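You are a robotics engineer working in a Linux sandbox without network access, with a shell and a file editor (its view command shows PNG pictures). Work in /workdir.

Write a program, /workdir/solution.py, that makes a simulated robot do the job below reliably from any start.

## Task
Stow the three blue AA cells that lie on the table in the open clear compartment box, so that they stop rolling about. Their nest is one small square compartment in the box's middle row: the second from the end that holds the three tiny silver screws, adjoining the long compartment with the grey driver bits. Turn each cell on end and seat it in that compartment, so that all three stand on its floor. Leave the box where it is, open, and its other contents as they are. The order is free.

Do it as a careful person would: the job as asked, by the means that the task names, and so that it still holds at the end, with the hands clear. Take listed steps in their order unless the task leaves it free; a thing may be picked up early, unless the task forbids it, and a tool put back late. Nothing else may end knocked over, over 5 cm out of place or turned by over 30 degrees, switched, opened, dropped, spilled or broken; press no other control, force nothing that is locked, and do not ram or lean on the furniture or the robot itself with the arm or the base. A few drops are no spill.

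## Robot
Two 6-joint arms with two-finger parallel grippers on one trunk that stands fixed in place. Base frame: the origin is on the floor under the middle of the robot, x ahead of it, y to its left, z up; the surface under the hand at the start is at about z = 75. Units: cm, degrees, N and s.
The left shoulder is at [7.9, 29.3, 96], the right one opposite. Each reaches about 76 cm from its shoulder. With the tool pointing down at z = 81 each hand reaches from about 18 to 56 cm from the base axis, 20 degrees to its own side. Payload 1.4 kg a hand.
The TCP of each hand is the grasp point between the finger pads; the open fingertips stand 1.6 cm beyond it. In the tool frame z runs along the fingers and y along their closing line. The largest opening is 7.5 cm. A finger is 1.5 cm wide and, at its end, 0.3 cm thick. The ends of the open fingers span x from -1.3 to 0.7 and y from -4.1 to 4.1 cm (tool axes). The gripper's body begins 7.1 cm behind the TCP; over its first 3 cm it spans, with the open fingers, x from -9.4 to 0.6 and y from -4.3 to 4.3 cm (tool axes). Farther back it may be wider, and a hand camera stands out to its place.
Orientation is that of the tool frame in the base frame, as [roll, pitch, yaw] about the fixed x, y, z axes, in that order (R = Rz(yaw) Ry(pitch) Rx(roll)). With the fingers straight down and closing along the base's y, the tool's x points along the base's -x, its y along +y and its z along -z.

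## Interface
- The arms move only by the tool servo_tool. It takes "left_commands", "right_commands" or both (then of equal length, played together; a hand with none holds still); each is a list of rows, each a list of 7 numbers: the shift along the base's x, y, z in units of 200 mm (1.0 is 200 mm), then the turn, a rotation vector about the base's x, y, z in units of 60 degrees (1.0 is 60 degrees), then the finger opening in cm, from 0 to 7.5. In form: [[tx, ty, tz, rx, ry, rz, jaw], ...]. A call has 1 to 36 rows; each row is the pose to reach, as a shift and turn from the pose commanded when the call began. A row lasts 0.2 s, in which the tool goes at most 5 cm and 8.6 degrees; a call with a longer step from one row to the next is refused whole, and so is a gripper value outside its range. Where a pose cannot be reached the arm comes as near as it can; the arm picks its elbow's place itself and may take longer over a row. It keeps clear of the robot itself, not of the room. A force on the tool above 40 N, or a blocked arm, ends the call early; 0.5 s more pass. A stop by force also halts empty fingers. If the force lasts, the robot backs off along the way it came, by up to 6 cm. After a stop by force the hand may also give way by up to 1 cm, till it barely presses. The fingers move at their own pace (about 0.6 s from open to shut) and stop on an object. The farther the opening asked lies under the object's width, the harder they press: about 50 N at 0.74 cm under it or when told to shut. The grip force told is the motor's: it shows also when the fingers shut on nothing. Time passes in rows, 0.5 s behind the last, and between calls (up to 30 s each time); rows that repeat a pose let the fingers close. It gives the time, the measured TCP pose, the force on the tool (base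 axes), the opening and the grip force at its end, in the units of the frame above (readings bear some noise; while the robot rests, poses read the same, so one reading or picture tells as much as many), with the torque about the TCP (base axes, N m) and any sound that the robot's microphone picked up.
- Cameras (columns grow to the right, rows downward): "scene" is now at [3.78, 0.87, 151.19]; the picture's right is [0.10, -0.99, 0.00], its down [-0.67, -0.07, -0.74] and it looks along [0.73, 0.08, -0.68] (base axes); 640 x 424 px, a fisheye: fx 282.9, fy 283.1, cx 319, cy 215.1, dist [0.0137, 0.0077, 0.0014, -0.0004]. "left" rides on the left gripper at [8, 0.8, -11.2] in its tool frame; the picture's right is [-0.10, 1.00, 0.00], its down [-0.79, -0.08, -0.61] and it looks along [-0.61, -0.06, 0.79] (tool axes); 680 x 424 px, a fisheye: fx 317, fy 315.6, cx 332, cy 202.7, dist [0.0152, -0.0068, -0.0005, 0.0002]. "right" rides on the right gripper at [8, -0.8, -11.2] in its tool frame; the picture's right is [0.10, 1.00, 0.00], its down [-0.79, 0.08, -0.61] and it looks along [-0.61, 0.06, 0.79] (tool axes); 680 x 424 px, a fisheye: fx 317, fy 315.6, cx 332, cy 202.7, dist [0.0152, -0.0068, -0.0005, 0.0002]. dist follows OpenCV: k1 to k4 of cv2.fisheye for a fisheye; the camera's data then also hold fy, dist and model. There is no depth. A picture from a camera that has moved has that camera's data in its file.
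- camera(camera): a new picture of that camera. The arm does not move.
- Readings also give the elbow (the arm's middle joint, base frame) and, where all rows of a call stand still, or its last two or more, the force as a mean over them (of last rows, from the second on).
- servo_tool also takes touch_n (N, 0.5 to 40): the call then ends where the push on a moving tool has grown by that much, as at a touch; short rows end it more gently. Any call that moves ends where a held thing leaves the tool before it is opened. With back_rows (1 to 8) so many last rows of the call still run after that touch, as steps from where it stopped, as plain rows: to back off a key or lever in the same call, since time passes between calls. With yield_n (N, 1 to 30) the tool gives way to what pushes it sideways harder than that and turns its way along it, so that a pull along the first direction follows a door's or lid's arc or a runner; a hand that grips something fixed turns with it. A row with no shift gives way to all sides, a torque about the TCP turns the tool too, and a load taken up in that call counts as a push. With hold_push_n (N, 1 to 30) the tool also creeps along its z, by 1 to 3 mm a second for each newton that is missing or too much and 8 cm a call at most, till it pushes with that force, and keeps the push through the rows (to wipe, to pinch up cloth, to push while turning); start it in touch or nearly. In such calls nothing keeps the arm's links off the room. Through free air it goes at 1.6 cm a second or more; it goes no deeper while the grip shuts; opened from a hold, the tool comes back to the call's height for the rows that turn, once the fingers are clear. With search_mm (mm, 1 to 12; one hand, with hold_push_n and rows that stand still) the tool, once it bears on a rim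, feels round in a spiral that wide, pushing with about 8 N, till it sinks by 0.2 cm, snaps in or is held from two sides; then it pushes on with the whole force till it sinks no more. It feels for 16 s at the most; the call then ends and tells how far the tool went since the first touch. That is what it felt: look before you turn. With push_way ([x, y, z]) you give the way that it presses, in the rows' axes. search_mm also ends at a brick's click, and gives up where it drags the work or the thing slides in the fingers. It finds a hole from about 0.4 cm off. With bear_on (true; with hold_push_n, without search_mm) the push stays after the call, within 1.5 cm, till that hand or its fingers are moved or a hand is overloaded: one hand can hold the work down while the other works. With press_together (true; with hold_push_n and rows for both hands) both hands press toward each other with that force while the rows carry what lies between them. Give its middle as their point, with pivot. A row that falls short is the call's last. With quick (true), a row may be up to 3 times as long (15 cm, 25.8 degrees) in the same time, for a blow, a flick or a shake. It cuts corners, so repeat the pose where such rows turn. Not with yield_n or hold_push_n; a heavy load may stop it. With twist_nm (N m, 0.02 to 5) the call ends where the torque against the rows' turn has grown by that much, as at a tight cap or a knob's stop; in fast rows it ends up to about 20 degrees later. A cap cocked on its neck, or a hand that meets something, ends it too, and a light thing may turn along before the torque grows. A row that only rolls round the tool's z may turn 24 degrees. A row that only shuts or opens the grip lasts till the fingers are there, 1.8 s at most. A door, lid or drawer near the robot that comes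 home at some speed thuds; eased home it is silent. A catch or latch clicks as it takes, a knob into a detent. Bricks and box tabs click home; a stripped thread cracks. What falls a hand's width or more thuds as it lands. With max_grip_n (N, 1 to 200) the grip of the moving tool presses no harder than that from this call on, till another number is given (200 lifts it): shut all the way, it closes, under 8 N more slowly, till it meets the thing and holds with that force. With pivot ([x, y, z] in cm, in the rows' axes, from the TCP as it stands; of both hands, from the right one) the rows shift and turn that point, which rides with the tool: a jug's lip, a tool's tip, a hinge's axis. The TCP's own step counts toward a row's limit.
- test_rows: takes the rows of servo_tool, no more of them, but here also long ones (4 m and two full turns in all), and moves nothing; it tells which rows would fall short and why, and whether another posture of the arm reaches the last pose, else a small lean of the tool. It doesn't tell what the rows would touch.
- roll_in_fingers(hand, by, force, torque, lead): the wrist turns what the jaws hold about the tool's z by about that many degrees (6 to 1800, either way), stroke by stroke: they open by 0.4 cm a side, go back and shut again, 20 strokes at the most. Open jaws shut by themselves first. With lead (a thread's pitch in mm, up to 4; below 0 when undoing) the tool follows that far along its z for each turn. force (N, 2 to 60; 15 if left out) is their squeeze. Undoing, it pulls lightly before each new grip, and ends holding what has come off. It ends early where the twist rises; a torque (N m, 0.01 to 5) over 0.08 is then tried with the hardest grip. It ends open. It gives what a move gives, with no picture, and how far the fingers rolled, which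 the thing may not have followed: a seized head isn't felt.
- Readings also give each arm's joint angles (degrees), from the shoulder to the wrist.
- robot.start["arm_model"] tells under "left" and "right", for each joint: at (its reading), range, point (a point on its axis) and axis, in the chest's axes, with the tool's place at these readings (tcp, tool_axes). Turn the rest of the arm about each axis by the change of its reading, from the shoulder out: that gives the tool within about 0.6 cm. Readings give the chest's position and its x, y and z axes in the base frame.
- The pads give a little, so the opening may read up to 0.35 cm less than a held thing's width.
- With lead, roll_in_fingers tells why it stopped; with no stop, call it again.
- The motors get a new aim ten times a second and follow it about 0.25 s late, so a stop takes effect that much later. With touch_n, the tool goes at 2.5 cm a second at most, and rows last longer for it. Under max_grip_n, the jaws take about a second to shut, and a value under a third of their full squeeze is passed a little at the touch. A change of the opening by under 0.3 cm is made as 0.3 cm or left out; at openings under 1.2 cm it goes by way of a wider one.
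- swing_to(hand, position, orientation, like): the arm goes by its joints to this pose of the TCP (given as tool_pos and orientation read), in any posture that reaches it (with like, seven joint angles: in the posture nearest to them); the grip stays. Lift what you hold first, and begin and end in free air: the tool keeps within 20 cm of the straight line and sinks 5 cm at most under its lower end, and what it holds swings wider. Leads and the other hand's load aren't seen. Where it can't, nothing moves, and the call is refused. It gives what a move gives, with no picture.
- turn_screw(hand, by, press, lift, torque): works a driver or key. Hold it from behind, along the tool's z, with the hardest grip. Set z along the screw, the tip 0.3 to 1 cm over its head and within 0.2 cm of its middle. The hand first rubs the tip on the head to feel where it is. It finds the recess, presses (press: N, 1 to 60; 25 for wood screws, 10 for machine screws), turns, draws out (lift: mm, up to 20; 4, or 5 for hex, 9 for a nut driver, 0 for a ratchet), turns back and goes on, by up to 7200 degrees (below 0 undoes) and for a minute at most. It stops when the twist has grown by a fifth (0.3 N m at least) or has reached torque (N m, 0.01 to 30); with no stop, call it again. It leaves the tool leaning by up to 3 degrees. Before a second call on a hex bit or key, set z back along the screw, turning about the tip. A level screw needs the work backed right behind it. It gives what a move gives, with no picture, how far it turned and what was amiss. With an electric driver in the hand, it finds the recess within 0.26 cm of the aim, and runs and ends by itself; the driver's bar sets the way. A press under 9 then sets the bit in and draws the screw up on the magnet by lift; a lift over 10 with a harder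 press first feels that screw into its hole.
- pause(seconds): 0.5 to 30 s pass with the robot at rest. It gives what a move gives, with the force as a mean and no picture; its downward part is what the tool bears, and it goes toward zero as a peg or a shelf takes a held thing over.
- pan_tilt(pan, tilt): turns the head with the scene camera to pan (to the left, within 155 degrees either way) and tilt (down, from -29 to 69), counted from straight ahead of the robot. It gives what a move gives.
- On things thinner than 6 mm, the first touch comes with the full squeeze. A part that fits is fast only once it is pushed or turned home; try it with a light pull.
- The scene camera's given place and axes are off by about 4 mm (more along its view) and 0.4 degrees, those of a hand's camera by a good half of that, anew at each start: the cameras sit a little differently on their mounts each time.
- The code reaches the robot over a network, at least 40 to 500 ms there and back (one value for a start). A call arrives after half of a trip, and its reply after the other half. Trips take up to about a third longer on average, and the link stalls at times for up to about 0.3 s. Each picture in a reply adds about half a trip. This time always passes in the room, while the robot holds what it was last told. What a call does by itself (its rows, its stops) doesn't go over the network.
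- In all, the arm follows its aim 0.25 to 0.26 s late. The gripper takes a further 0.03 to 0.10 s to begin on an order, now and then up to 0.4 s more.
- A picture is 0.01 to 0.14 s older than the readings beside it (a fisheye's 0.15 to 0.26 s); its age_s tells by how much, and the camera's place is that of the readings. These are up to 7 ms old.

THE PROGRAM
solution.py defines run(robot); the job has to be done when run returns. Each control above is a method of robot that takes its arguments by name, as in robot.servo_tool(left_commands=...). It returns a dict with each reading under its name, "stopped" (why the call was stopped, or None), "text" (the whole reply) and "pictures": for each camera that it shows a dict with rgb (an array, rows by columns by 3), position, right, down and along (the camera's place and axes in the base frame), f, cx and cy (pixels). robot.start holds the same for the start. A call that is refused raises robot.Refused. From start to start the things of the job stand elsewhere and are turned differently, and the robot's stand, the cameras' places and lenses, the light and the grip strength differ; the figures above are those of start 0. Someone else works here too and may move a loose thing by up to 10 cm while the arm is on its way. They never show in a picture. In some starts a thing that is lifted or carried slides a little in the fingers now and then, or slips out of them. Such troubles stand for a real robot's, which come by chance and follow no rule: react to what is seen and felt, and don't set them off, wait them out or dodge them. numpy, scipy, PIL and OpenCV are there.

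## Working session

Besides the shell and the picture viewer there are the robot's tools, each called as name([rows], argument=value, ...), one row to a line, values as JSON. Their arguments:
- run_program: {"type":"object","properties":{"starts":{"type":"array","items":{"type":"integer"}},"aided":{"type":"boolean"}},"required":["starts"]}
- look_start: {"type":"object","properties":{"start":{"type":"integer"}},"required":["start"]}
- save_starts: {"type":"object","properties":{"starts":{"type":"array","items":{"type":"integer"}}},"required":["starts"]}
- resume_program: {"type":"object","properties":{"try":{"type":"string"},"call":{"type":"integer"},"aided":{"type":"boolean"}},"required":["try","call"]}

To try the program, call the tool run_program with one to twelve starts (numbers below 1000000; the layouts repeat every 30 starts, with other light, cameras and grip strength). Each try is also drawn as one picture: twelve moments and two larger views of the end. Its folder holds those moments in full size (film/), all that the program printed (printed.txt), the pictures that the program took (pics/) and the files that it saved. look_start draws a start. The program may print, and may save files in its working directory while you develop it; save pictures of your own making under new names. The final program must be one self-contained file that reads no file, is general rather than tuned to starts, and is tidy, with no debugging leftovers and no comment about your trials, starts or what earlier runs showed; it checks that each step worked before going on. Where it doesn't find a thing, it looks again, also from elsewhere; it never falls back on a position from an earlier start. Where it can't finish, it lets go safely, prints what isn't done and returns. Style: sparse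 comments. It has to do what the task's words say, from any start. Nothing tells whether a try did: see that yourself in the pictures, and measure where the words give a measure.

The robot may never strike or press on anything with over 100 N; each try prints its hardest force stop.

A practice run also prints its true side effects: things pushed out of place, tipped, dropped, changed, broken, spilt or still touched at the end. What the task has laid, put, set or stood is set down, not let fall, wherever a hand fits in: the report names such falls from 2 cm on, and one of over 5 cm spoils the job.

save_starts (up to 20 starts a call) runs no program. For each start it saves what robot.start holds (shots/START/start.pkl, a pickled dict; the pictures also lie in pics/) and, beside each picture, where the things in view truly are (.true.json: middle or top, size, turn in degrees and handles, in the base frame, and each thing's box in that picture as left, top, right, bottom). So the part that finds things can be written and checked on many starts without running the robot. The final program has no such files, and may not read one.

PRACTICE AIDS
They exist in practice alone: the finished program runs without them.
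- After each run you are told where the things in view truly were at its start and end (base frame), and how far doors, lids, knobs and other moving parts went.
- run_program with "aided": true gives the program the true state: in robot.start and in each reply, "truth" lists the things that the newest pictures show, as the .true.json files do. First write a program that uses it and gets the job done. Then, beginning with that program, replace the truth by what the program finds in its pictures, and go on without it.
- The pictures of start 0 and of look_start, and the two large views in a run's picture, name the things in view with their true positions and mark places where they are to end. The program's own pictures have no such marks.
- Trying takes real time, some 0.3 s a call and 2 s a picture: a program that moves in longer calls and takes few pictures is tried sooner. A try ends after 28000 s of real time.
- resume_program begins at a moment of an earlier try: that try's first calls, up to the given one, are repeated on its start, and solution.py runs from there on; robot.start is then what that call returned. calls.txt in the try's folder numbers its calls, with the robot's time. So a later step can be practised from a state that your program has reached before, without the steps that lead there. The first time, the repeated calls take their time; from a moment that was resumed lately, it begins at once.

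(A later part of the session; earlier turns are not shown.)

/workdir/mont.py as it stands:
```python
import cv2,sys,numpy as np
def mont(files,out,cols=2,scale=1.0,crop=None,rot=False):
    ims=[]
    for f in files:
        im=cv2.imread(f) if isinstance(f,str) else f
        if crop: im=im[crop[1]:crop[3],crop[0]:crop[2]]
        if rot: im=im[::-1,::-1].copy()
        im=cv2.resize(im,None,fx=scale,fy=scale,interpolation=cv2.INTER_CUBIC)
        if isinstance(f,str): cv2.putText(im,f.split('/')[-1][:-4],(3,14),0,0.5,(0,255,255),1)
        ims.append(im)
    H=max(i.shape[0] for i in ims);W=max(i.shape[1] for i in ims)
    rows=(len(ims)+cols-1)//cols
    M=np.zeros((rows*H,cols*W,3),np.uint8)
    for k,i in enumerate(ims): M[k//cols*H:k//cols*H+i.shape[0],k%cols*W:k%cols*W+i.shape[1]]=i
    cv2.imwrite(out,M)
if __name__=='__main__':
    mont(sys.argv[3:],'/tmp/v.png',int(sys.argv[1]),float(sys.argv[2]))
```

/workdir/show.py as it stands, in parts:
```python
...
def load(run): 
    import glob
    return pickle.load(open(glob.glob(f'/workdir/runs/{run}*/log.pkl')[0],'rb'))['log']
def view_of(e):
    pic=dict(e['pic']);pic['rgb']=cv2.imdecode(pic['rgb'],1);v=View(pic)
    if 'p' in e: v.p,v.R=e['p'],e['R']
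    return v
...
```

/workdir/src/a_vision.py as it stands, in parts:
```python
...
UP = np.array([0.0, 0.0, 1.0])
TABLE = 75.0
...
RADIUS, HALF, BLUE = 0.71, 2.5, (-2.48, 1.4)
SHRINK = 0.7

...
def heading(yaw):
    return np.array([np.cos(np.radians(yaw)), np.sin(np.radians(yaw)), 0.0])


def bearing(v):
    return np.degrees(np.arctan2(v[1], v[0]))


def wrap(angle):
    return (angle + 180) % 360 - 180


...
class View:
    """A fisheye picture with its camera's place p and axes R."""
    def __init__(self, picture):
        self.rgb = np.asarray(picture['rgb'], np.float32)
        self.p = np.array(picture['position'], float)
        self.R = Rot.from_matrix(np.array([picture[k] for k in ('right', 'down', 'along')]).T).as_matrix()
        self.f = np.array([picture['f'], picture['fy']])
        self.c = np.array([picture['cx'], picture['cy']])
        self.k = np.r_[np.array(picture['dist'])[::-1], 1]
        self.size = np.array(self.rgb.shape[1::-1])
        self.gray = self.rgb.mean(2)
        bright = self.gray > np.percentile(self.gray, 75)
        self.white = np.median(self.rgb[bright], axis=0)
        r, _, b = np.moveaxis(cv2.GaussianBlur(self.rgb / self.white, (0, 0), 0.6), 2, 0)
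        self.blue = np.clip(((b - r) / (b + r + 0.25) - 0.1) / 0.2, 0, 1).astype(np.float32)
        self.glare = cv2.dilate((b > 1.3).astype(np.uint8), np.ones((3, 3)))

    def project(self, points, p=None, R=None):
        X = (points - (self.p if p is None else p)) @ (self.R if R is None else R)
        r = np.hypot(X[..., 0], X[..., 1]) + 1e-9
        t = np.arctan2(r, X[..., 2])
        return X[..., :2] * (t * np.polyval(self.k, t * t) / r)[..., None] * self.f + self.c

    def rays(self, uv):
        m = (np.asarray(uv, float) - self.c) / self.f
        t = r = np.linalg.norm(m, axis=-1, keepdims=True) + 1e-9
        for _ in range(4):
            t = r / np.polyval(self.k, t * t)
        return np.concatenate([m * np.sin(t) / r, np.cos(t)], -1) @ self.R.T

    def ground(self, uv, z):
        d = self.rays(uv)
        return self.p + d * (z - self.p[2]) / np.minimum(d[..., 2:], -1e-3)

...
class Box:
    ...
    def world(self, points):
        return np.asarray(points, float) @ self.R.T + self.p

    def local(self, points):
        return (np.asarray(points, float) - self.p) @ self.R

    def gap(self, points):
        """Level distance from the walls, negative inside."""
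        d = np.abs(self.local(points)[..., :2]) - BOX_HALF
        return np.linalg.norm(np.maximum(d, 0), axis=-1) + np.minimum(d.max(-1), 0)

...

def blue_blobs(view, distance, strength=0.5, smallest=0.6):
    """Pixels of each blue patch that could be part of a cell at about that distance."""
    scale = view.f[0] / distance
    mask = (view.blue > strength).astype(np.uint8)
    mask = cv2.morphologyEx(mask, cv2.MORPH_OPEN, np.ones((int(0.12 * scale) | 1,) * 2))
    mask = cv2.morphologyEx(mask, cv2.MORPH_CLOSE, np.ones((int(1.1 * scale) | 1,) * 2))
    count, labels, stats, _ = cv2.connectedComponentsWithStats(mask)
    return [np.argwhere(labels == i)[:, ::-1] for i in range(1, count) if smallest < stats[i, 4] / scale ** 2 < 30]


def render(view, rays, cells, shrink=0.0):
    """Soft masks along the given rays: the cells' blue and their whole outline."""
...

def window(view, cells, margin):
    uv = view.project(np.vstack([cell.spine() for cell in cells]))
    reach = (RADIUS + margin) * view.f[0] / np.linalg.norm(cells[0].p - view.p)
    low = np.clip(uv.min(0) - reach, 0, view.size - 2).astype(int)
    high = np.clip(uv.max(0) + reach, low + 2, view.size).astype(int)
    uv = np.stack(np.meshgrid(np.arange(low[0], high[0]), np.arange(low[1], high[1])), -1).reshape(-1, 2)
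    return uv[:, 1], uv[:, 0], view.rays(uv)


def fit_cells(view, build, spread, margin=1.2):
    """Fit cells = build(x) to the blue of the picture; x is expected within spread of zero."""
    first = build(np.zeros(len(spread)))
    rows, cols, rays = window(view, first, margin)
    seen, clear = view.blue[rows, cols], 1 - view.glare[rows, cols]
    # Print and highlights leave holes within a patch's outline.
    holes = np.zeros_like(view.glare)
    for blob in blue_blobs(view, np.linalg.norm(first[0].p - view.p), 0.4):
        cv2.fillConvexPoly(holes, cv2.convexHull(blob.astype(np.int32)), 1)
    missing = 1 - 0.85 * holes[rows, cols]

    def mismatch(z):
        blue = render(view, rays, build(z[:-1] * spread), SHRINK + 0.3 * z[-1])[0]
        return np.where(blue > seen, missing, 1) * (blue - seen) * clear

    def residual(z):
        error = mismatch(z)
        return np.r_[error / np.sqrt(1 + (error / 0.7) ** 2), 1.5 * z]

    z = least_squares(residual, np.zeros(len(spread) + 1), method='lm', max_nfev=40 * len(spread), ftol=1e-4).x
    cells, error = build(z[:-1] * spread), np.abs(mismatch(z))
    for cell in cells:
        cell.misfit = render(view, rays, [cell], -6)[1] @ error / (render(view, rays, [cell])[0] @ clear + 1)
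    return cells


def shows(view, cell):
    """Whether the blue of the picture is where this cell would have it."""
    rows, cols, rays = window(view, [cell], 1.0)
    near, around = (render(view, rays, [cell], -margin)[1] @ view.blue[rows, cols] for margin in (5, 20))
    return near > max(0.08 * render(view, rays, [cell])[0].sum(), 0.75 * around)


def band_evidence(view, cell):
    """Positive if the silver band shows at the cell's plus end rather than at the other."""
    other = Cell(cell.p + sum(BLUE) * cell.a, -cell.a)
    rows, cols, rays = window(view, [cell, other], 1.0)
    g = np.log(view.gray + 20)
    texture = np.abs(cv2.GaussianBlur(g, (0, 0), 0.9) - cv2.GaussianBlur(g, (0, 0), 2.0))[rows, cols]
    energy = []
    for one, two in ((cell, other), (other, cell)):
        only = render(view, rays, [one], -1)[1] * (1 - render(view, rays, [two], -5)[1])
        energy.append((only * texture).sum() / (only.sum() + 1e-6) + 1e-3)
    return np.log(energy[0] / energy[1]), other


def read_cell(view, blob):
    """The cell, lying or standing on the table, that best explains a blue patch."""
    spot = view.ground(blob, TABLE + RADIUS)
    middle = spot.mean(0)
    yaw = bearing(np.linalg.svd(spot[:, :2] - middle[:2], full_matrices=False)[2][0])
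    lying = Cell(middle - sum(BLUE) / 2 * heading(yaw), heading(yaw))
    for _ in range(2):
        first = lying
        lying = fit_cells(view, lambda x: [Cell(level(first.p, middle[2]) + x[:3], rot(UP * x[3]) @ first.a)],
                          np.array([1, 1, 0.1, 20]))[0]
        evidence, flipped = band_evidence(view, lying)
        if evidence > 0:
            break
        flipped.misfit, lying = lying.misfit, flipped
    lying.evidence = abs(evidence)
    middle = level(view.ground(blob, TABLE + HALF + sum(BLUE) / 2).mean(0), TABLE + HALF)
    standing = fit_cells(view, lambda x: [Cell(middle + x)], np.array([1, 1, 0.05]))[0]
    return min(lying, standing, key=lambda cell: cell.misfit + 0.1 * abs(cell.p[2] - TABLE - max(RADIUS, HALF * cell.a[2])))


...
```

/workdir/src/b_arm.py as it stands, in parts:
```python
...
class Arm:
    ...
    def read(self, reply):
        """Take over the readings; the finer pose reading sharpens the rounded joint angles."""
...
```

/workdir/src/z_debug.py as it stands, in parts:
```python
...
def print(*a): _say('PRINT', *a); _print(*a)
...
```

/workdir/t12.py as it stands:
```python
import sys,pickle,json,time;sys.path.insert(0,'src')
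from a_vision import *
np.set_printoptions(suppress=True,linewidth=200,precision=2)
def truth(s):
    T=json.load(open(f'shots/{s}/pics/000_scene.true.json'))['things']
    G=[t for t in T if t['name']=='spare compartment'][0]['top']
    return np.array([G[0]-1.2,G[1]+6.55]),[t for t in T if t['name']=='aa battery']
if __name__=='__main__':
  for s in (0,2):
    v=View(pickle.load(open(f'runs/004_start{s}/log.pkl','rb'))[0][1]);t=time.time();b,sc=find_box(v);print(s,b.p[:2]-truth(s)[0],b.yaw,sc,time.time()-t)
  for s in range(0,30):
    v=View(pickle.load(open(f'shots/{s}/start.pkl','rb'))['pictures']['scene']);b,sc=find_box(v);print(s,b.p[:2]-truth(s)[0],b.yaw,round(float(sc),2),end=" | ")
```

```bash
cd /workdir && cat show.py calls.py t16.py build.sh
```

```text
# show.py RUN idx... : overlay fitted cells on logged pictures
import pickle,sys
exec(open('/workdir/clean.py').read())
from mont import mont
def load(run): 
    import glob
    return pickle.load(open(glob.glob(f'/workdir/runs/{run}*/log.pkl')[0],'rb'))['log']
def view_of(e):
    pic=dict(e['pic']);pic['rgb']=cv2.imdecode(pic['rgb'],1);v=View(pic)
    if 'p' in e: v.p,v.R=e['p'],e['R']
    return v
def draw(e,zoom=1,crop=None,box=False):
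    v=view_of(e);im=v.rgb.astype(np.uint8)
    if crop: x0,y0,x1,y1=crop
    else: x0,y0,x1,y1=0,0,*v.size
    im=cv2.resize(im[y0:y1,x0:x1],None,fx=zoom,fy=zoom,interpolation=cv2.INTER_CUBIC)
    def pt(P): return tuple(np.round((v.project(P)+.5-[x0,y0])*zoom-.5).astype(int).tolist())
    for p,a in e.get('cells',[]):
        u=unit(np.cross(a,[.3,.2,1]));w=np.cross(a,u)
        for s,col in((HALF,(255,0,0)),(-HALF,(0,255,0))):
            for t in np.arange(0,6.28,.3): cv2.circle(im,pt(p+s*a+RADIUS*(np.cos(t)*u+np.sin(t)*w)),0 if zoom<2 else 1,col,-1)
    if box and 'box' in e:
        for P in Box(*e['box']['p'][:2],e['box']['yaw']).rims()[0]: cv2.circle(im,pt(P),0,(255,0,255),-1)
    cv2.putText(im,'%d %s'%(e['n'],e['cam']),(4,16),0,.55,(255,0,0),2)
    return im
if __name__=='__main__':
    import argparse
    ap=argparse.ArgumentParser();ap.add_argument('run');ap.add_argument('n',type=int,nargs='*');ap.add_argument('-z',type=float,default=1);ap.add_argument('-c',type=int,nargs=4);ap.add_argument('-b',action='store_true');ap.add_argument('-k',type=int,default=2)
    a=ap.parse_args();L=load(a.run)
    if not a.n: print([(e['n'],e['cam'][0]) for e in L]);sys.exit()
    ims=[draw(e,a.z,a.c,a.b) for e in L if e['n'] in a.n]
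    h=max(i.shape[0] for i in ims);w=max(i.shape[1] for i in ims);k=min(a.k,len(ims));out=np.zeros((-(-len(ims)//k)*h,k*w,3),np.uint8)
    for j,i in enumerate(ims): out[j//k*h:j//k*h+i.shape[0],j%k*w:j%k*w+i.shape[1]]=i
    cv2.imwrite('/tmp/v.png',out[...,::-1])
import pickle,sys,glob,numpy as np
np.set_printoptions(suppress=True,precision=1,linewidth=200)
C=pickle.load(open(glob.glob(f'/workdir/runs/{sys.argv[1]}*/log.pkl')[0],'rb'))['calls']
for n,name,k,cmd,mot,(p,R),o in C:
    if int(sys.argv[2])<=n<=int(sys.argv[3]): print(n,name[0],k,'cmd',cmd,'cmd-mot',cmd-mot,'p',p.round(2),o)
# offline planning test on all layouts
import pickle,time,sys
exec(open('clean.py').read())
from t12 import truth
np.set_printoptions(suppress=True,linewidth=200,precision=1)
class Rb: pass
for s in range(30):
    rb=Rb();rb.start=pickle.load(open(f'shots/{s}/start.pkl','rb'));B,T=truth(s);job=Job(rb);job.box=Box(*B,0)
    job.loose=sorted([Cell(t['centre'],-heading(t['yaw'])) for t in T],key=lambda cell: apart(cell.p, job.box.world([-12, -20, 0])))
    job.ready=lambda a:0;out=[];t=time.time()
    job.inspect=lambda c,a=None:setattr(c,'seen_by',job.right)
    job.take=lambda arm,c,g,h:(out.append('%s t%.0f%s'%(arm.name[0],attitude(g(c)[1])[1],'' if h>3 else 'n')),in_hand(c,*g(c)))[1]
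    def sd(arm,c,held,spot,yaw,tilt):
        p,R=hand_over(held,spot,TABLE,yaw,tilt);c.p,c.a=p+R@held.p,R@held.a;out.append('>%s%.0f'%(job.box.local(spot)[:2].round().astype(int),yaw))
    job.set_down=sd
    while job.loose:
        c=job.loose[0]
        try:
            for k in range(4):
                if c.lean<45: break
                job.advance(c)
            e,p,yaw,tilt=job.plan_seat();ok=job.feasible(job.right,*top_grasp(c,yaw,tilt),3.6,c) is not None
            out.append('seat %d/%d%s |'%(yaw,tilt,'' if ok else ' BAD'));job.seated.append(Cell(p))
        except Trouble as e: out.append('FAIL '+str(e)+' |')
        job.loose.pop(0)
    print(s,'%.0fs'%(time.time()-t),' '.join(out))
#!/bin/bash
cd /workdir; cat src/a_vision.py src/b_arm.py src/c_task.py > clean.py
if [ "$1" = clean ]; then cp clean.py solution.py; else cat clean.py src/z_debug.py > solution.py; fi
python3 -c "import solution"
```

```bash
cd /workdir && python3 show.py 015_start0 49 51 133 168 -k 2
```

```text
(no output)
```

View /tmp/v.png

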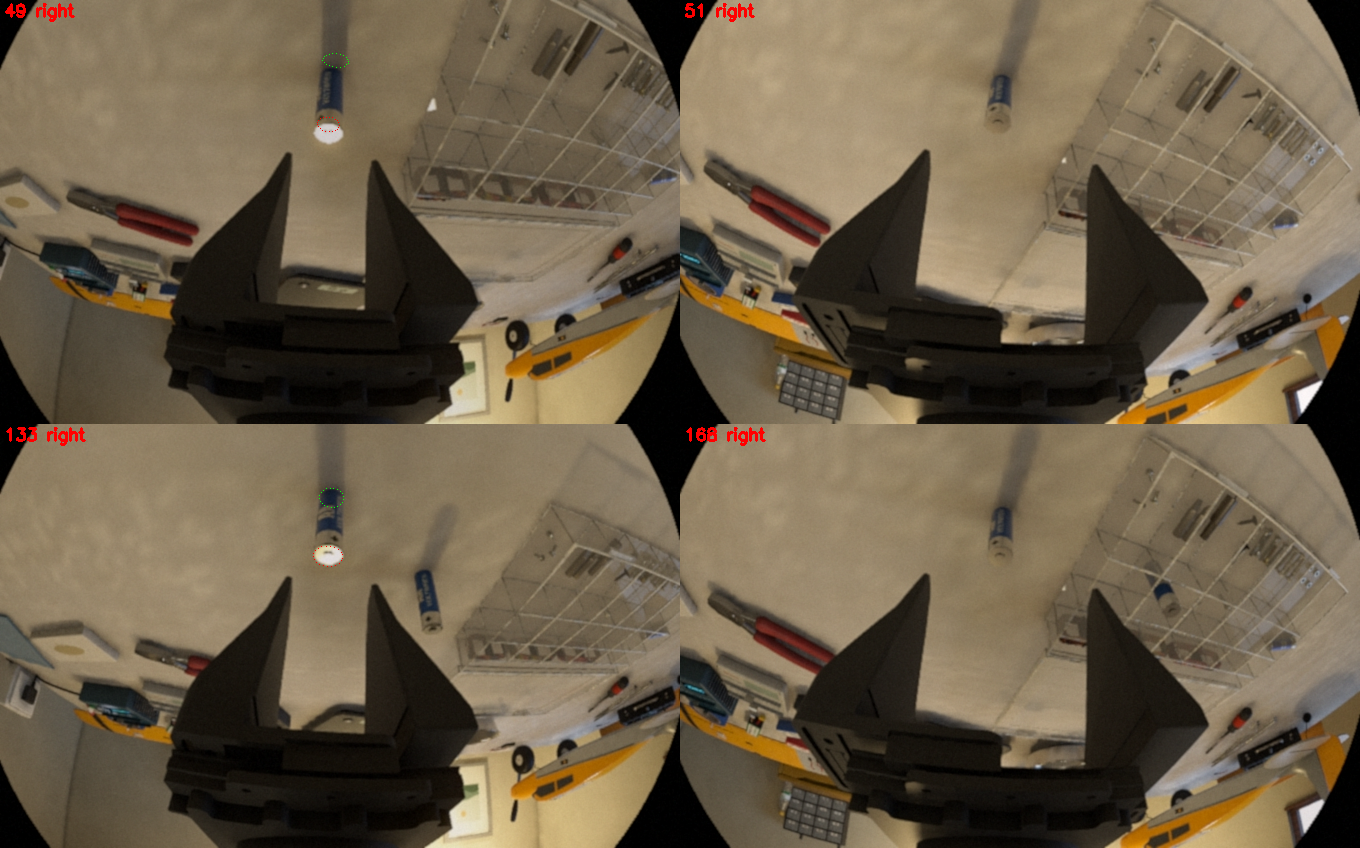

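```bash
cd /workdir && cat > t27.py <<'E'
from show import *
import sys
run=sys.argv[1];ns=list(map(int,sys.argv[2:]));L=load(run);rows=[]
for e in L:
    if e['n'] in ns:
        v=view_of(e);x0,y0=260,40
        a=v.rgb[y0:y0+130,x0:x0+130].astype(np.uint8);b=np.dstack([v.blue[y0:y0+130,x0:x0+130]*255]*3).astype(np.uint8)
        r,g,bb=np.moveaxis(cv2.GaussianBlur(v.rgb/v.white,(0,0),.6),2,0)
        c=np.clip((bb-r)/(bb+r+.25)*500+60,0,255)[y0:y0+130,x0:x0+130];c=np.dstack([c]*3).astype(np.uint8)
        rows.append(cv2.resize(np.vstack([a,b,c]),None,fx=2.5,fy=2.5,interpolation=cv2.INTER_CUBIC));print(v.white)
cv2.imwrite('/tmp/v.png',np.hstack(rows)[...,::-1])
E
python3 t27.py 015_start0 49 51 133 168
```

```text
[145. 129. 103.]
[172. 152. 122.]
[155. 138. 109.]
[154. 136. 109.]
```

View /tmp/v.png

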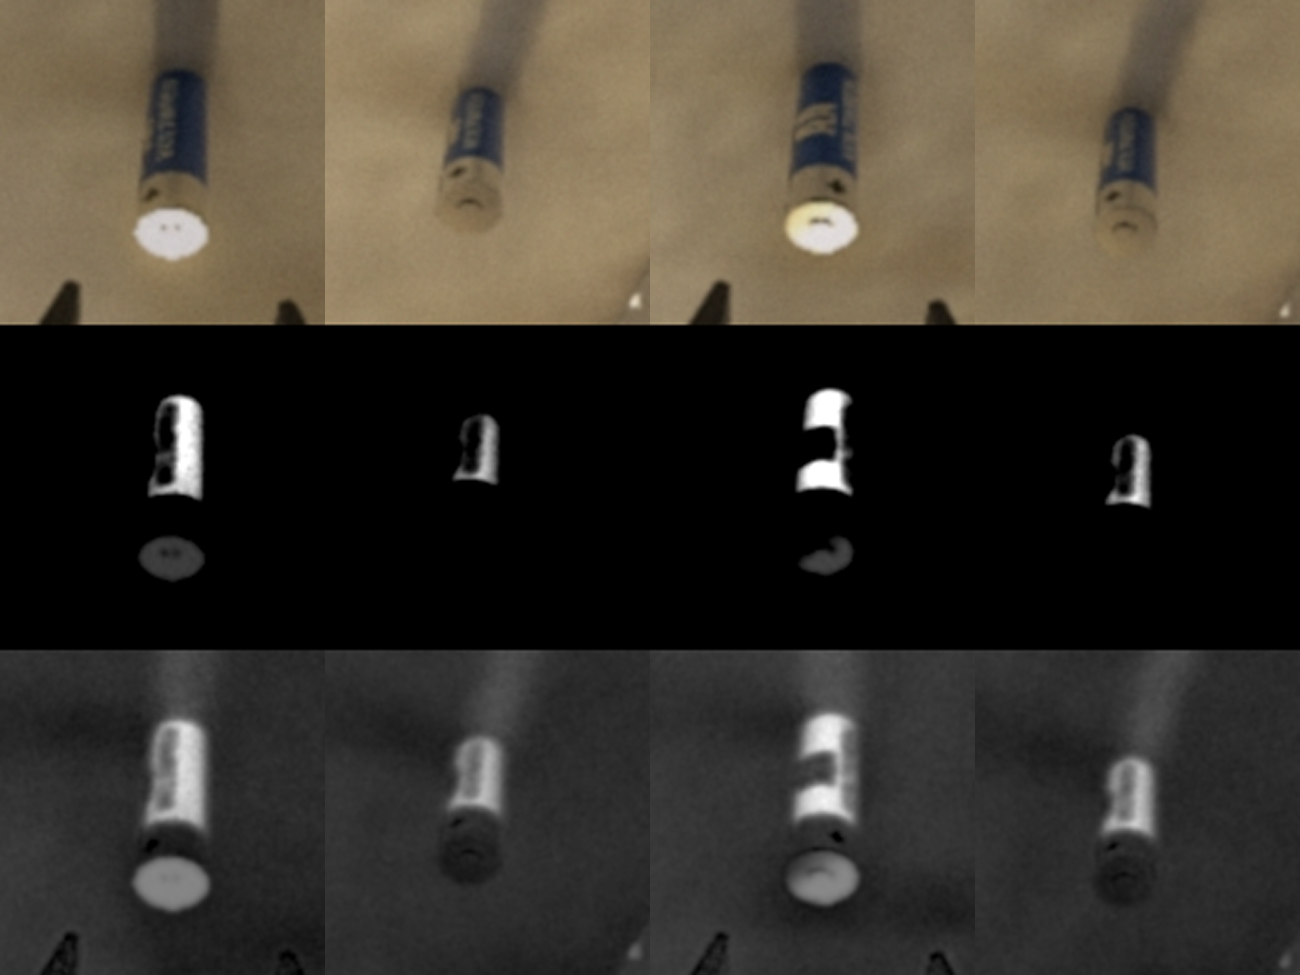

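```bash
cd /workdir && ls runs/*/log.pkl | tr '\n' ' '; python3 - <<'E'
import pickle
L=pickle.load(open('/workdir/runs/015_start0/log.pkl','rb'))['log']
e=L[12];print({k:(v if k!='pic' else list(v)) for k,v in e.items()})
E
cut -c1-170 runs/015_start8/dbg.txt | grep -v '  fix' | tail -42
```

```text
runs/003_start0/log.pkl runs/004_start0/log.pkl runs/004_start2/log.pkl runs/005_start0/log.pkl runs/005_start2/log.pkl runs/005_start8/log.pkl runs/006_start10/log.pkl runs/006_start2/log.pkl runs/007_start1/log.pkl runs/007_start10/log.pkl runs/007_start12/log.pkl runs/008_start6/log.pkl runs/009_start6/log.pkl runs/010_start6/log.pkl runs/011_start6/log.pkl runs/012_start6/log.pkl runs/015_start0/log.pkl runs/015_start2/log.pkl runs/015_start6/log.pkl runs/015_start8/log.pkl {'n': 31, 'cam': 'right', 'pic': ['position', 'right', 'down', 'along', 'f', 'cx', 'cy', 'fy', 'dist', 'model', 'age_s', 'rgb'], 'truth': [{'name': 'aa battery', 'centre': [39.0, 33.8, 75.7], 'size': [5.0, 1.4, 1.5], 'yaw': 122.0, 'tilt': 0, 'foot_top_z': [75.0, 76.4]}, {'name': 'aa battery', 'centre': [55.8, -28.3, 75.7], 'size': [5.0, 1.4, 1.5], 'yaw': -5.0, 'tilt': 41, 'foot_top_z': [74.7, 76.7]}, {'name': 'aa battery', 'centre': [49.6, 17.4, 75.7], 'size': [5.0, 1.4, 1.5], 'yaw': -69.0, 'tilt': 0, 'foot_top_z': [75.0, 76.4]}, {'name': 'compartment box', 'centre': [46.8, 0.0, 76.9], 'size': [26.4, 18.0, 3.9], 'yaw': 90.0, 'tilt': 0, 'foot_top_z': [75.0, 78.9]}], 'p': array([ 48.85531204, -35.61376574,  94.07725022]), 'R': array([[-0.79056436,  0.40203209,  0.46192877],
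       [ 0.61220086,  0.53705228,  0.58033176],
       [-0.01476791,  0.7415828 , -0.67069878]]), 'tool': (array([ 54.64176098, -28.49488929,  84.95140863]), array([[-0.67333469, -0.72984966,  0.11806725],
       [-0.71851582,  0.68360617,  0.12813126],
       [-0.17422806,  0.00144204, -0.98470427]])), 'box': {'p': array([46.50205612, -0.23560749,  0.        ]), 'yaw': np.float64(1.0), 'R': array([[ 0.9998477 , -0.01745241,  0.        ],
       [ 0.01745241,  0.9998477 ,  0.        ],
       [ 0.        ,  0.        ,  1.        ]])}, 'q': array([  2.49952876,  54.68903207,  53.85184651,  64.19683828,
        81.84188428, -45.57414361]), 'cells': [(array([ 55.92331741, -28.04353985,  75.69057605]), array([-0.99657231,  0.08272627,  0.        ]))]}
[120 250s] obs r off 0.6 loc [-12.64   4.5   75.68] yaw 74 lean 90 mis 0.05 ev 6.0 err [ 0.06 -0.   -0.02] yaw 74.0 tilt 23
[125 261s] grip 0 1.28 tip [-12.83   3.62  75.12]
[125 261s] carry r [  0.   -19.5   75.71] yaw -90 tilt -47 held [-0.5  0.   1.8]
[134 287s] down [0.15 0.13 0.29]
[135 288s] grip 4.5 4.48 tip [  0.15 -18.75  78.73]
[136 290s] plan [0.65 0.6 ] [ 0.95 -0.5 ] (np.float64(0.5), 20)
[138 296s] obs r off 0.3 loc [  0.04 -19.62  77.48] yaw -180 lean 0 mis 0.21 ev 0.0 err [ 0.04  0.18 -0.02] yaw 101.0 tilt 90
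[141 302s] grip 0 1.28 tip [ -0.35 -19.74  78.95]
[144 305s] held [0.72 0.03 3.3 ] d [-0.01  0.03  0.19] tilt 17.4 loc [  1.03 -16.25  81.92] yaw -4 lean 3 mis 0.16 ev 0.0 err [ 0.13  0.15 -0.18] yaw 96.0 tilt 91
[148 311s] held [0.72 0.03 3.19] d [-0.01  0.03  0.08] tilt 18.7 loc [ 1.62 -5.91 83.54] yaw -168 lean 2 mis 0.11 ev 0.0 err [ 0.02  0.09 -0.06] yaw 171.0 tilt 89
[162 330s] down [ 0.12  0.07 -0.04]
[163 332s] grip 1.9 1.88 tip [ 1.89 -6.96 79.22]
[166 335s] seated [-0.87 -0.81] moved [-0.06  0.06] score 0.86 err [-0.07  0.17  0.  ] yaw 167.0 tilt 90
[166 335s] seated [ 1.03 -0.4 ] moved [-0.06  0.02] score 0.89 err [0.03 0.08 0.  ] yaw 169.0 tilt 90
[172 345s] survey [42.29 -4.4   0.  ] 0.5 [array([ 0.67, 29.38]), array([-1.32, 30.36])]
[174 350s] obs l off 3.0 loc [-0.63 29.71 75.69] yaw -26 lean 90 mis 0.05 ev 2.4 err [ 0.07 -0.19 -0.01] yaw -27.0 tilt 0
[174 350s] PRINT Setback: no hand can take the cell
[180 360s] survey [42.29 -4.4   0.  ] 0.5 [array([ 0.7 , 29.29]), array([-1.11, 30.29])]
[182 364s] obs l off 3.7 loc [-0.64 29.71 75.69] yaw -26 lean 90 mis 0.05 ev 2.4 err [ 0.06 -0.19 -0.01] yaw -27.0 tilt 0
[182 364s] PRINT Setback: no hand can take the cell
[188 373s] survey [42.29 -4.4   0.  ] 0.5 [array([ 0.79, 29.22]), array([-1.08, 30.26])]
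[190 378s] obs l off 2.2 loc [-0.63 29.71 75.69] yaw -26 lean 90 mis 0.05 ev 2.3 err [ 0.07 -0.19 -0.01] yaw -27.0 tilt 0
[190 378s] PRINT Setback: no hand can take the cell
[196 387s] survey [42.29 -4.4   0.  ] 0.5 [array([-0.03, 29.75])]
[198 392s] obs l off 0.7 loc [-0.64 29.71 75.69] yaw -26 lean 90 mis 0.05 ev 2.3 err [ 0.06 -0.19 -0.01] yaw -27.0 tilt 0
[200 395s] obs l off 0.0 loc [-0.64 29.72 75.66] yaw -26 lean 90 mis 0.04 ev 4.7 err [ 0.06 -0.18 -0.04] yaw -27.0 tilt 0
[203 402s] grip 0 1.32 tip [-1.22 30.14 75.24]
[203 402s] carry l [-12.9   16.    75.71] yaw 60 tilt 0 held [-0.19 -0.    1.17]
[212 419s] down [-0.   -0.07 -0.19]
[213 420s] grip 4.5 4.52 tip [-13.29  15.23  75.1 ]
[219 436s] obs r off 0.3 loc [-13.18  15.97  75.69] yaw 60 lean 90 mis 0.07 ev 6.8 err [ 0.12 -0.13 -0.01] yaw 59.0 tilt 22
[224 448s] grip 0 1.28 tip [-13.53  15.11  75.12]
[224 448s] carry r [ -6.   -27.    75.71] yaw 90 tilt -47 held [-0.47  0.    1.81]
[230 467s] down [ 0.08 -0.11  0.74]
[231 468s] grip 4.5 4.48 tip [ -5.93 -27.71  79.18]
[232 470s] plan [-0.9  1. ] [-0.95  1.  ] (np.float64(100.5), 20)
[234 475s] obs r off 0.7 loc [ -6.27 -26.56  77.48] yaw -180 lean 0 mis 0.07 ev 0.0 err [-0.27  0.74 -0.02] yaw 140.0 tilt 90
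[237 480s] grip 0 1.28 tip [ -6.25 -26.91  78.89]
[240 486s] PRINT Setback: the box is not where it was
[248 499s] down [-0.02 -0.03  0.02]
[249 501s] grip 2.2800000000000002 2.28 tip [ -6.15 -26.96  78.87]
[253 510s] end cpu 17
```

```bash
cd /workdir && grep -n 'fix' runs/015_start8/dbg.txt | tail -5 | cut -c1-150; for s in 0 2 6 8; do grep '  fix' runs/015_start$s/dbg.txt | awk '{printf "%s ", $4}'; echo; done; python3 calls.py 015_start0 78 86; python3 show.py 015_start8 240 234 -b -k 2
```

```text
77:[198 392s]   fix 0.82 [0.04 0.02 0.04] [-0.05  0.02  0.02]
79:[200 395s]   fix 0.69 [ 0.05  0.05 -0.12] [ 0.02  0.29 -0.1 ]
85:[219 436s]   fix 0.92 [ 0.14 -0.16 -0.05] [-0.2  -0.01  0.12]
87:[221 442s]   fix 0.78 [-0.04  0.1   0.1 ] [0.2  0.   0.08]
93:[234 475s]   fix 0.67 [0. 0. 0.] [0. 0. 0.]
0.92 0.63 0.91 0.80 0.00 0.92 0.89 0.00 0.87 0.59 0.82 0.00 0.90 0.77 0.81 0.86 0.92 0.82 0.80 0.80 0.81 0.87 
0.75 0.00 0.88 0.69 0.93 0.93 0.92 0.93 0.90 0.93 0.92 0.00 0.91 0.72 0.93 0.94 0.90 0.90 0.89 0.92 0.92 0.70 0.58 0.85 0.66 0.72 0.77 0.77 0.84 0.82 0.83 
0.83 0.68 0.96 0.94 0.91 0.91 0.92 0.90 0.72 0.00 0.00 0.95 0.93 0.87 0.87 0.90 0.90 0.84 0.26 0.85 0.82 0.82 0.79 0.88 0.86 0.83 0.87 
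0.81 0.91 0.89 0.71 0.92 0.92 0.85 0.85 0.85 0.83 0.82 0.32 0.83 0.90 0.92 0.90 0.85 0.81 0.84 0.84 0.83 0.80 0.81 0.82 0.69 0.92 0.78 0.67 
78 l 13 cmd [ 20.1  60.6  55.9  67.4  91.  -50.9] cmd-mot [ 0.1  0.9  0.2 -0.   0.  -0.3] p [49.1 17.2 80.5] 3.59
80 l 3 cmd [ 20.3  62.   56.4  65.5  90.2 -51.3] cmd-mot [ 0.1  0.4  0.6 -0.6 -0.1  0. ] p [49.  17.  78.8] 3.59
81 l 5 cmd [ 19.6  63.7  58.1  62.1  91.  -50.6] cmd-mot [-0.1  1.3 -0.1 -0.3  0.3  0.2] p [49.1 17.2 77.2] 3.59
82 l 1 cmd [ 20.3  64.1  57.5  62.1  91.  -50.6] cmd-mot [ 0.4  1.5 -0.3 -0.7  0.3  0.2] p [49.1 17.2 77.1] 3.59
83 l 1 cmd [ 20.4  64.4  57.5  61.9  91.  -50.6] cmd-mot [ 0.5  1.6 -0.2 -1.1  0.3  0.2] p [49.1 17.2 77.1] 3.59
84 l 1 cmd [ 20.5  64.6  58.1  61.6  91.  -50.6] cmd-mot [ 0.4  1.9  0.3 -1.3 -0.3  0.2] p [49.1 17.4 77.2] 3.59
85 l 5 cmd [ 20.5  45.6  60.4  76.6  91.  -50.6] cmd-mot [-0.  -1.2  0.2 -0.1 -0.2  0.2] p [45.7 18.  88.9] 3.59
86 l 12 cmd [-25.1   8.5  97.5  77.6  89.6 -27.6] cmd-mot [ 0.  -0.4  0.3  0.4 -0.2  0.4] p [27.  42.1 97.2] 7.49
```

View /tmp/v.png

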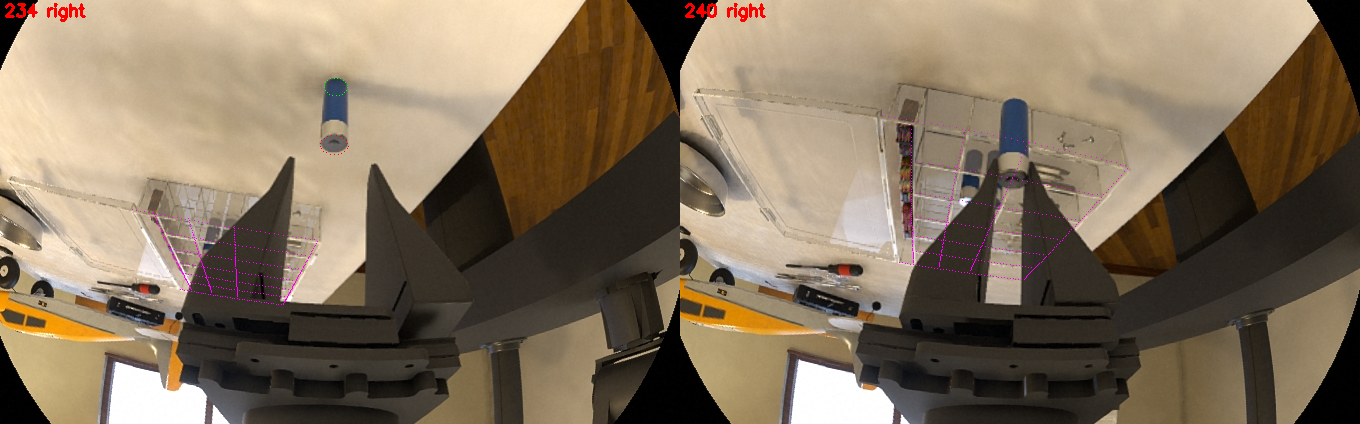

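```bash
cd /workdir && cat > mkset.py <<'E'
# collect hand pictures with cells on the table: (picture entry, true Cell p,a in program frame)
from show import *
import glob,os
out=[]
for f in sorted(glob.glob('runs/*/log.pkl')):
    try: D=pickle.load(open(f,'rb'))
    except Exception as ex: print(f,ex);continue
    if not isinstance(D,dict) or 'log' not in D: continue
    off=None;k=0
    for e in D['log']:
        if not isinstance(e,dict) or not e.get('truth'): continue
        b=[t for t in e['truth'] if t['name']=='compartment box']
        if b: off=Box(*b[0]['centre'][:2],b[0]['yaw']-90)
        if e['cam']=='scene' or 'box' not in e or off is None: continue
        box=Box(*e['box']['p'][:2],e['box']['yaw']);v=view_of(e)
        for t in e['truth']:
            if t['name']!='aa battery': continue
            p=box.world(off.local(t['centre']))
            if box.gap(p)<0.5: continue
            if abs(p[2]-75.7)<.11: a=-heading(t['yaw']+box.yaw-off.yaw)
            elif abs(p[2]-77.5)<.11 and t['size'][0]>4: a=UP
            else: continue
            uv=v.project(p);d=p-v.p
            if np.linalg.norm(d)<27 and 180<uv[0]<500 and 30<uv[1]<190 and -d[2]/np.linalg.norm(d)>.6 and (e['tool'][0][2]-p[2]>3):
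                out.append(dict(e=e,p=p,a=a,run=f.split('/')[1]));k+=1
    print(f,k)
pickle.dump(out,open('set.pkl','wb'));print(len(out))
E
python3 mkset.py
```

```text
runs/008_start6/log.pkl 2
runs/009_start6/log.pkl 8
runs/010_start6/log.pkl 7
runs/011_start6/log.pkl 5
runs/012_start6/log.pkl 5
runs/015_start0/log.pkl 14
runs/015_start2/log.pkl 14
runs/015_start6/log.pkl 9
runs/015_start8/log.pkl 17
81
```

```bash
cd /workdir && cat t12.py | head -30; ls shots | wc -l; cat > t28.py <<'E'
from show import *
from t12 import truth
import glob,os
np.set_printoptions(suppress=True,precision=2,linewidth=200)
for s in sorted(map(int,os.listdir('shots'))):
    st=pickle.load(open(f'shots/{s}/start.pkl','rb'));B,T=truth(s);box=Box(*B,0);o=[]
    for cam in ('scene','left','right'):
        v=View(st['pictures'][cam]);r,_,b=np.moveaxis(cv2.GaussianBlur(v.rgb/v.white,(0,0),.6),2,0);raw=(b-r)/(b+r+.25);sm=cv2.GaussianBlur(raw,(0,0),1.0)
        uv=np.stack(np.meshgrid(np.arange(v.size[0]),np.arange(v.size[1])),-1);G=v.ground(uv,75.5);l=box.local(G)
        d=np.min([np.linalg.norm(G[...,:2]-t['centre'][:2],axis=-1) for t in T],0)
        m=(l[...,0]>-16)&(l[...,0]<8)&(abs(l[...,1])<35)&(box.gap(G)>3)&(d>5.5)&(v.gray>.3*v.white.mean())
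        m=cv2.erode(m.astype(np.uint8),np.ones((5,5)))>0
        pk=[sm[np.linalg.norm(G[...,:2]-t['centre'][:2],axis=-1)<3.5] for t in T]
        o.append('%s bg %.2f pk %s'%(cam[0],np.percentile(sm[m],99.5) if m.any() else 0,np.array([p.max() for p in pk if len(p)>30])))
    print(s,' | '.join(o))
E
python3 t28.py
```

```text
import sys,pickle,json,time;sys.path.insert(0,'src')
from a_vision import *
np.set_printoptions(suppress=True,linewidth=200,precision=2)
def truth(s):
    T=json.load(open(f'shots/{s}/pics/000_scene.true.json'))['things']
    G=[t for t in T if t['name']=='spare compartment'][0]['top']
    return np.array([G[0]-1.2,G[1]+6.55]),[t for t in T if t['name']=='aa battery']
if __name__=='__main__':
  for s in (0,2):
    v=View(pickle.load(open(f'runs/004_start{s}/log.pkl','rb'))[0][1]);t=time.time();b,sc=find_box(v);print(s,b.p[:2]-truth(s)[0],b.yaw,sc,time.time()-t)
  for s in range(0,30):
    v=View(pickle.load(open(f'shots/{s}/start.pkl','rb'))['pictures']['scene']);b,sc=find_box(v);print(s,b.p[:2]-truth(s)[0],b.yaw,round(float(sc),2),end=" | ")
30
0 s bg 0.07 pk [0.3  0.1  0.22] | l bg 0.03 pk [0.44 0.15 0.42] | r bg 0.04 pk [0.43 0.08 0.35]
1 s bg 0.08 pk [0.23 0.15 0.26] | l bg -0.02 pk [0.22 0.   0.27] | r bg 0.07 pk [0.36 0.14 0.47]
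2 s bg 0.12 pk [0.28 0.07 0.38] | l bg 0.03 pk [0.33 0.01 0.34] | r bg 0.09 pk [0.11 0.05 0.41]
3 s bg 0.07 pk [0.22 0.16 0.25] | l bg 0.00 pk [ 0.03 -0.08  0.29] | r bg 0.08 pk [0.3  0.39 0.48]
4 s bg 0.05 pk [0.12 0.13 0.2 ] | l bg 0.02 pk [0.01 0.29] | r bg 0.06 pk [0.31 0.38 0.45]
5 s bg 0.08 pk [0.33 0.24 0.26] | l bg 0.04 pk [0.38 0.31 0.26] | r bg 0.14 pk [0.1  0.29 0.13]
6 s bg 0.09 pk [0.24 0.01 0.32] | l bg 0.05 pk [ 0.02 -0.07  0.32] | r bg 0.07 pk [0.28 0.41 0.27]
7 s bg 0.08 pk [0.23 0.26 0.24] | l bg 0.03 pk [0.49 0.41] | r bg 0.06 pk [0.27 0.32 0.3 ]
8 s bg 0.03 pk [0.22 0.24 0.27] | l bg 0.02 pk [0.39 0.37 0.36] | r bg 0.04 pk [0.34 0.46 0.46]
9 s bg 0.15 pk [0.29 0.01 0.28] | l bg 0.04 pk [0.34 0.19 0.38] | r bg 0.10 pk [0.32 0.29 0.31]
10 s bg 0.09 pk [0.27 0.29 0.27] | l bg -0.00 pk [0.34 0.22 0.34] | r bg 0.04 pk [0.37 0.37 0.34]
11 s bg 0.02 pk [0.15 0.02 0.21] | l bg 0.00 pk [0.39 0.05 0.46] | r bg 0.02 pk [0.22 0.04 0.36]
12 s bg 0.06 pk [0.21 0.16 0.28] | l bg 0.03 pk [ 0.32 -0.04  0.32] | r bg 0.05 pk [0.11 0.31 0.03]
13 s bg 0.10 pk [0.25 0.16 0.33] | l bg 0.01 pk [0.32 0.15 0.44] | r bg 0.07 pk [ 0.38 -0.01  0.43]
14 s bg 0.11 pk [0.32 0.12 0.28] | l bg 0.03 pk [ 0.4  -0.03  0.38] | r bg 0.11 pk [0.47 0.34 0.32]
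15 s bg 0.09 pk [ 0.26 -0.01  0.06] | l bg 0.05 pk [0.42 0.28 0.33] | r bg 0.10 pk [0.45 0.03 0.4 ]
16 s bg 0.08 pk [0.35 0.16 0.08] | l bg 0.01 pk [ 0.47 -0.08  0.41] | r bg 0.07 pk [0.35 0.47 0.3 ]
17 s bg 0.05 pk [ 0.31 -0.06  0.31] | l bg -0.02 pk [ 0.33 -0.06  0.37] | r bg 0.07 pk [0.29 0.05 0.39]
18 s bg 0.01 pk [0.21 0.18 0.21] | l bg -0.00 pk [0.28 0.02 0.23] | r bg 0.02 pk [0.39 0.28 0.34]
19 s bg 0.09 pk [0.22 0.22 0.18] | l bg 0.01 pk [0.32 0.27 0.36] | r bg 0.03 pk [0.35 0.38 0.28]
20 s bg 0.11 pk [0.28 0.17 0.31] | l bg 0.04 pk [ 0.35 -0.02  0.41] | r bg 0.10 pk [0.37 0.4  0.36]
21 s bg 0.01 pk [0.22 0.13 0.27] | l bg -0.02 pk [0.34 0.37] | r bg 0.05 pk [0.4  0.4  0.42]
22 s bg 0.10 pk [0.33 0.05 0.37] | l bg 0.01 pk [0.4  0.05 0.42] | r bg 0.06 pk [0.44 0.06 0.36]
23 s bg 0.10 pk [0.29 0.24 0.37] | l bg -0.01 pk [0.39 0.3  0.44] | r bg 0.06 pk [0.38 0.34 0.36]
24 s bg 0.09 pk [0.3  0.25 0.33] | l bg 0.01 pk [0.36 0.41 0.41] | r bg 0.08 pk [0.45 0.5  0.43]
25 s bg 0.09 pk [0.29 0.16 0.27] | l bg 0.00 pk [ 0.01 -0.12  0.33] | r bg 0.11 pk [0.42 0.37 0.39]
26 s bg 0.03 pk [0.25 0.27 0.25] | l bg 0.03 pk [ 0.15 -0.02  0.19] | r bg 0.03 pk [0.32 0.41 0.4 ]
27 s bg 0.05 pk [0.25 0.13 0.27] | l bg 0.05 pk [0.39 0.31] | r bg 0.07 pk [0.36 0.4  0.38]
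28 s bg 0.09 pk [ 0.19 -0.06  0.18] | l bg -0.03 pk [ 0.24 -0.02  0.24] | r bg 0.13 pk [-0.01  0.1   0.42]
29 s bg 0.11 pk [0.24 0.14 0.34] | l bg 0.00 pk [0.19 0.13 0.33] | r bg 0.07 pk [ 0.33 -0.    0.39]
```

```bash
cd /workdir && cp -r src src_v15 && python3 - <<'E'
import re
s=open('src/a_vision.py').read()
s=s.replace("""        self.blue = np.clip(((b - r) / (b + r + 0.25) - 0.1) / 0.2, 0, 1).astype(np.float32)
        self.glare = cv2.dilate((b > 1.3).astype(np.uint8), np.ones((3, 3)))
""","""        self.glare = cv2.dilate(((b > 1.3) & (r > 1)).astype(np.uint8), np.ones((3, 3)))
        self.blue = ((b - r) / (b + r + 0.25) * (1 - self.glare)).astype(np.float32)
""")
s=s.replace('''def blue_blobs(view, distance, strength=0.5, smallest=0.6):''','''def blue_blobs(view, distance, strength=0.17, smallest=0.6):''')
s=s.replace('''def window(view, cells, margin):
    uv''','''def window(view, cells, margin):
    """Rows, columns and rays round the cells, and how blue each pixel is next to the bluest there."""
    uv''')
s=s.replace('''    return uv[:, 1], uv[:, 0], view.rays(uv)
''','''    blue = view.blue[uv[:, 1], uv[:, 0]]
    peak = np.clip(np.percentile(blue, 97), 0.25, 0.5)
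    return uv[:, 1], uv[:, 0], view.rays(uv), np.clip((blue / peak - LO) / WD, 0, 1)
''')
s=s.replace("SHRINK = 0.7","SHRINK, LO, WD = 0.3, 0.28, 0.3")
s=s.replace('''    rows, cols, rays = window(view, first, margin)
    seen, clear = view.blue[rows, cols], 1 - view.glare[rows, cols]
''','''    rows, cols, rays, seen = window(view, first, margin)
    clear = 1 - view.glare[rows, cols]
''')
s=s.replace("np.linalg.norm(first[0].p - view.p), 0.4):","np.linalg.norm(first[0].p - view.p)):")
s=s.replace('''    rows, cols, rays = window(view, [cell], 1.0)
    near, around = (render(view, rays, [cell], -margin)[1] @ view.blue[rows, cols] for margin in (5, 20))''','''    _, _, rays, seen = window(view, [cell], 1.0)
    near, around = (render(view, rays, [cell], -margin)[1] @ seen for margin in (5, 20))''')
s=s.replace("rows, cols, rays = window(view, [cell, other], 1.0)","rows, cols, rays, _ = window(view, [cell, other], 1.0)")
s=s.replace('''    return min(lying, standing, key=lambda cell: cell.misfit + 0.1 * abs(cell.p[2] - TABLE - max(RADIUS, HALF * cell.a[2])))''','''    return lying, standing''')
open('src/a_vision.py','w').write(s)
E
cat > t29.py <<'E'
import pickle,sys
exec(open('src/a_vision.py').read())
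np.set_printoptions(suppress=True,precision=2,linewidth=200)
def view_of(e):
    pic=dict(e['pic']);pic['rgb']=cv2.imdecode(pic['rgb'],1);v=View(pic);v.p,v.R=e['p'],e['R'];return v
S=pickle.load(open('set.pkl','rb'))
def ev(verbose):
    rows=[]
    for d in S:
        v=d.setdefault('v',None) or view_of(d['e']);d['v']=v
        B=blue_blobs(v,np.linalg.norm(v.p-d['p']));uv=v.project(d['p'])
        B=[b for b in B if np.linalg.norm(b.mean(0)-uv)<40]
        if not B: print('none',d['run'],d['e']['n']);continue
        l,s=read_cell(v,min(B,key=lambda b:np.linalg.norm(b.mean(0)-uv)));st=d['a'][2]>.5
        c,o=(s,l) if st else (l,s);err=c.p-d['p']
        rows.append((st,c.misfit,o.misfit,*err,wrap(bearing(c.a)-bearing(d['a'])) if not st else 0,c.evidence,l.p[2]-75.71,s.p[2]-77.5))
        if verbose and (st or c.misfit>.15 or o.misfit<c.misfit+.15 or abs(rows[-1][6])>5): print(d['run'],d['e']['n'],np.array(rows[-1]))
    R=np.array(rows,float)
    for st in(0,1):
        r=R[R[:,0]==st];print(st,len(r),'mis',np.median(r[:,1]).round(3),r[:,1].max().round(2),'gap min',(r[:,2]-r[:,1]).min().round(2),'dz',np.median(r[:,5]).round(3),'xy',np.median(np.hypot(r[:,3],r[:,4])).round(3))
if __name__=='__main__':
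    ev(True)
    for LO,WD,SHRINK in((.28,.3,0),(.28,.3,.6),(.2,.35,.2),(.33,.3,.4),(.25,.2,0)): print(LO,WD,SHRINK);ev(False)
E
time python3 t29.py
```

```text
none 010_start6 42
none 010_start6 86
none 010_start6 86
none 010_start6 88
none 010_start6 88
011_start6 42 [ 1.    0.11  0.24  0.29  0.16 -0.01  0.    0.   -0.07 -0.01]
012_start6 42 [ 1.    0.11  0.22  0.35  0.23 -0.01  0.    0.   -0.07 -0.01]
012_start6 112 [ 1.    0.1   0.22  0.06  0.05 -0.01  0.    0.   -0.06 -0.01]
015_start0 29 [ 0.    0.13  0.22  0.06  0.23 -0.02 -0.32  0.91 -0.03 -0.  ]
015_start0 49 [ 1.    0.17  0.27 -0.04  0.19 -0.02  0.    0.   -0.08 -0.02]
none 015_start0 51
015_start0 133 [ 1.    0.19  0.28  0.09  0.28 -0.02  0.    0.   -0.09 -0.02]
015_start0 139 [ 1.    0.24  0.38 -0.01  0.15 -0.01  0.    0.   -0.08 -0.01]
015_start0 168 [ 1.    0.25  0.46  0.    0.2  -0.01  0.    0.   -0.07 -0.01]
015_start2 77 [ 1.    0.13  0.24 -0.03  0.16 -0.02  0.    0.   -0.07 -0.02]
015_start2 113 [ 0.    0.08  0.21 -0.2  -0.06 -0.08  0.57  0.94 -0.09 -0.03]
015_start2 151 [ 1.    0.16  0.24  0.01  0.15 -0.02  0.    0.   -0.07 -0.02]
015_start2 230 [ 1.    0.09  0.2  -0.04  0.32 -0.02  0.    0.   -0.01 -0.02]
015_start6 41 [ 1.    0.1   0.23 -0.02  0.2  -0.01  0.    0.   -0.07 -0.01]
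015_start6 110 [ 1.    0.12  0.23  0.04  0.22 -0.02  0.    0.   -0.07 -0.02]
015_start6 187 [ 1.    0.26  0.28  0.02  0.33 -0.02  0.    0.   -0.07 -0.02]
015_start8 58 [ 1.    0.12  0.25  0.06  0.22 -0.01  0.    0.   -0.07 -0.01]
015_start8 138 [ 1.    0.18  0.26  0.03  0.2  -0.02  0.    0.   -0.08 -0.02]
015_start8 234 [ 1.    0.07  0.2  -0.27  0.73 -0.02  0.    0.   -0.05 -0.02]
0 59 mis 0.068 0.13 gap min 0.09 dz -0.031 xy 0.209
1 16 mis 0.127 0.26 gap min 0.02 dz -0.015 xy 0.212
0.28 0.3 0
none 010_start6 42
none 010_start6 86
none 010_start6 86
none 010_start6 88
none 010_start6 88
none 015_start0 51
0 59 mis 0.077 0.15 gap min 0.09 dz -0.042 xy 0.212
1 16 mis 0.145 0.28 gap min 0.02 dz -0.018 xy 0.215
0.28 0.3 0.6
none 010_start6 42
none 010_start6 86
none 010_start6 86
none 010_start6 88
none 010_start6 88
none 015_start0 51
0 59 mis 0.063 0.12 gap min 0.09 dz -0.02 xy 0.207
1 16 mis 0.113 0.25 gap min 0.01 dz -0.011 xy 0.211
0.2 0.35 0.2
none 010_start6 42
none 010_start6 86
none 010_start6 86
none 010_start6 88
none 010_start6 88
none 015_start0 51
0 59 mis 0.068 0.14 gap min 0.08 dz -0.03 xy 0.211
1 16 mis 0.113 0.31 gap min -0.0 dz -0.014 xy 0.212
0.33 0.3 0.4
none 010_start6 42
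none 010_start6 86
none 010_start6 86
none 010_start6 88
none 010_start6 88
none 015_start0 51
0 59 mis 0.066 0.13 gap min 0.09 dz -0.03 xy 0.209
1 16 mis 0.137 0.27 gap min 0.04 dz -0.015 xy 0.219
0.25 0.2 0
none 010_start6 42
none 010_start6 86
none 010_start6 86
none 010_start6 88
none 010_start6 88
none 015_start0 51
0 59 mis 0.082 0.15 gap min 0.09 dz -0.035 xy 0.211
1 16 mis 0.125 0.38 gap min -0.03 dz -0.015 xy 0.213
real	0m47.893s
user	0m58.982s
sys	0m0.731s
```

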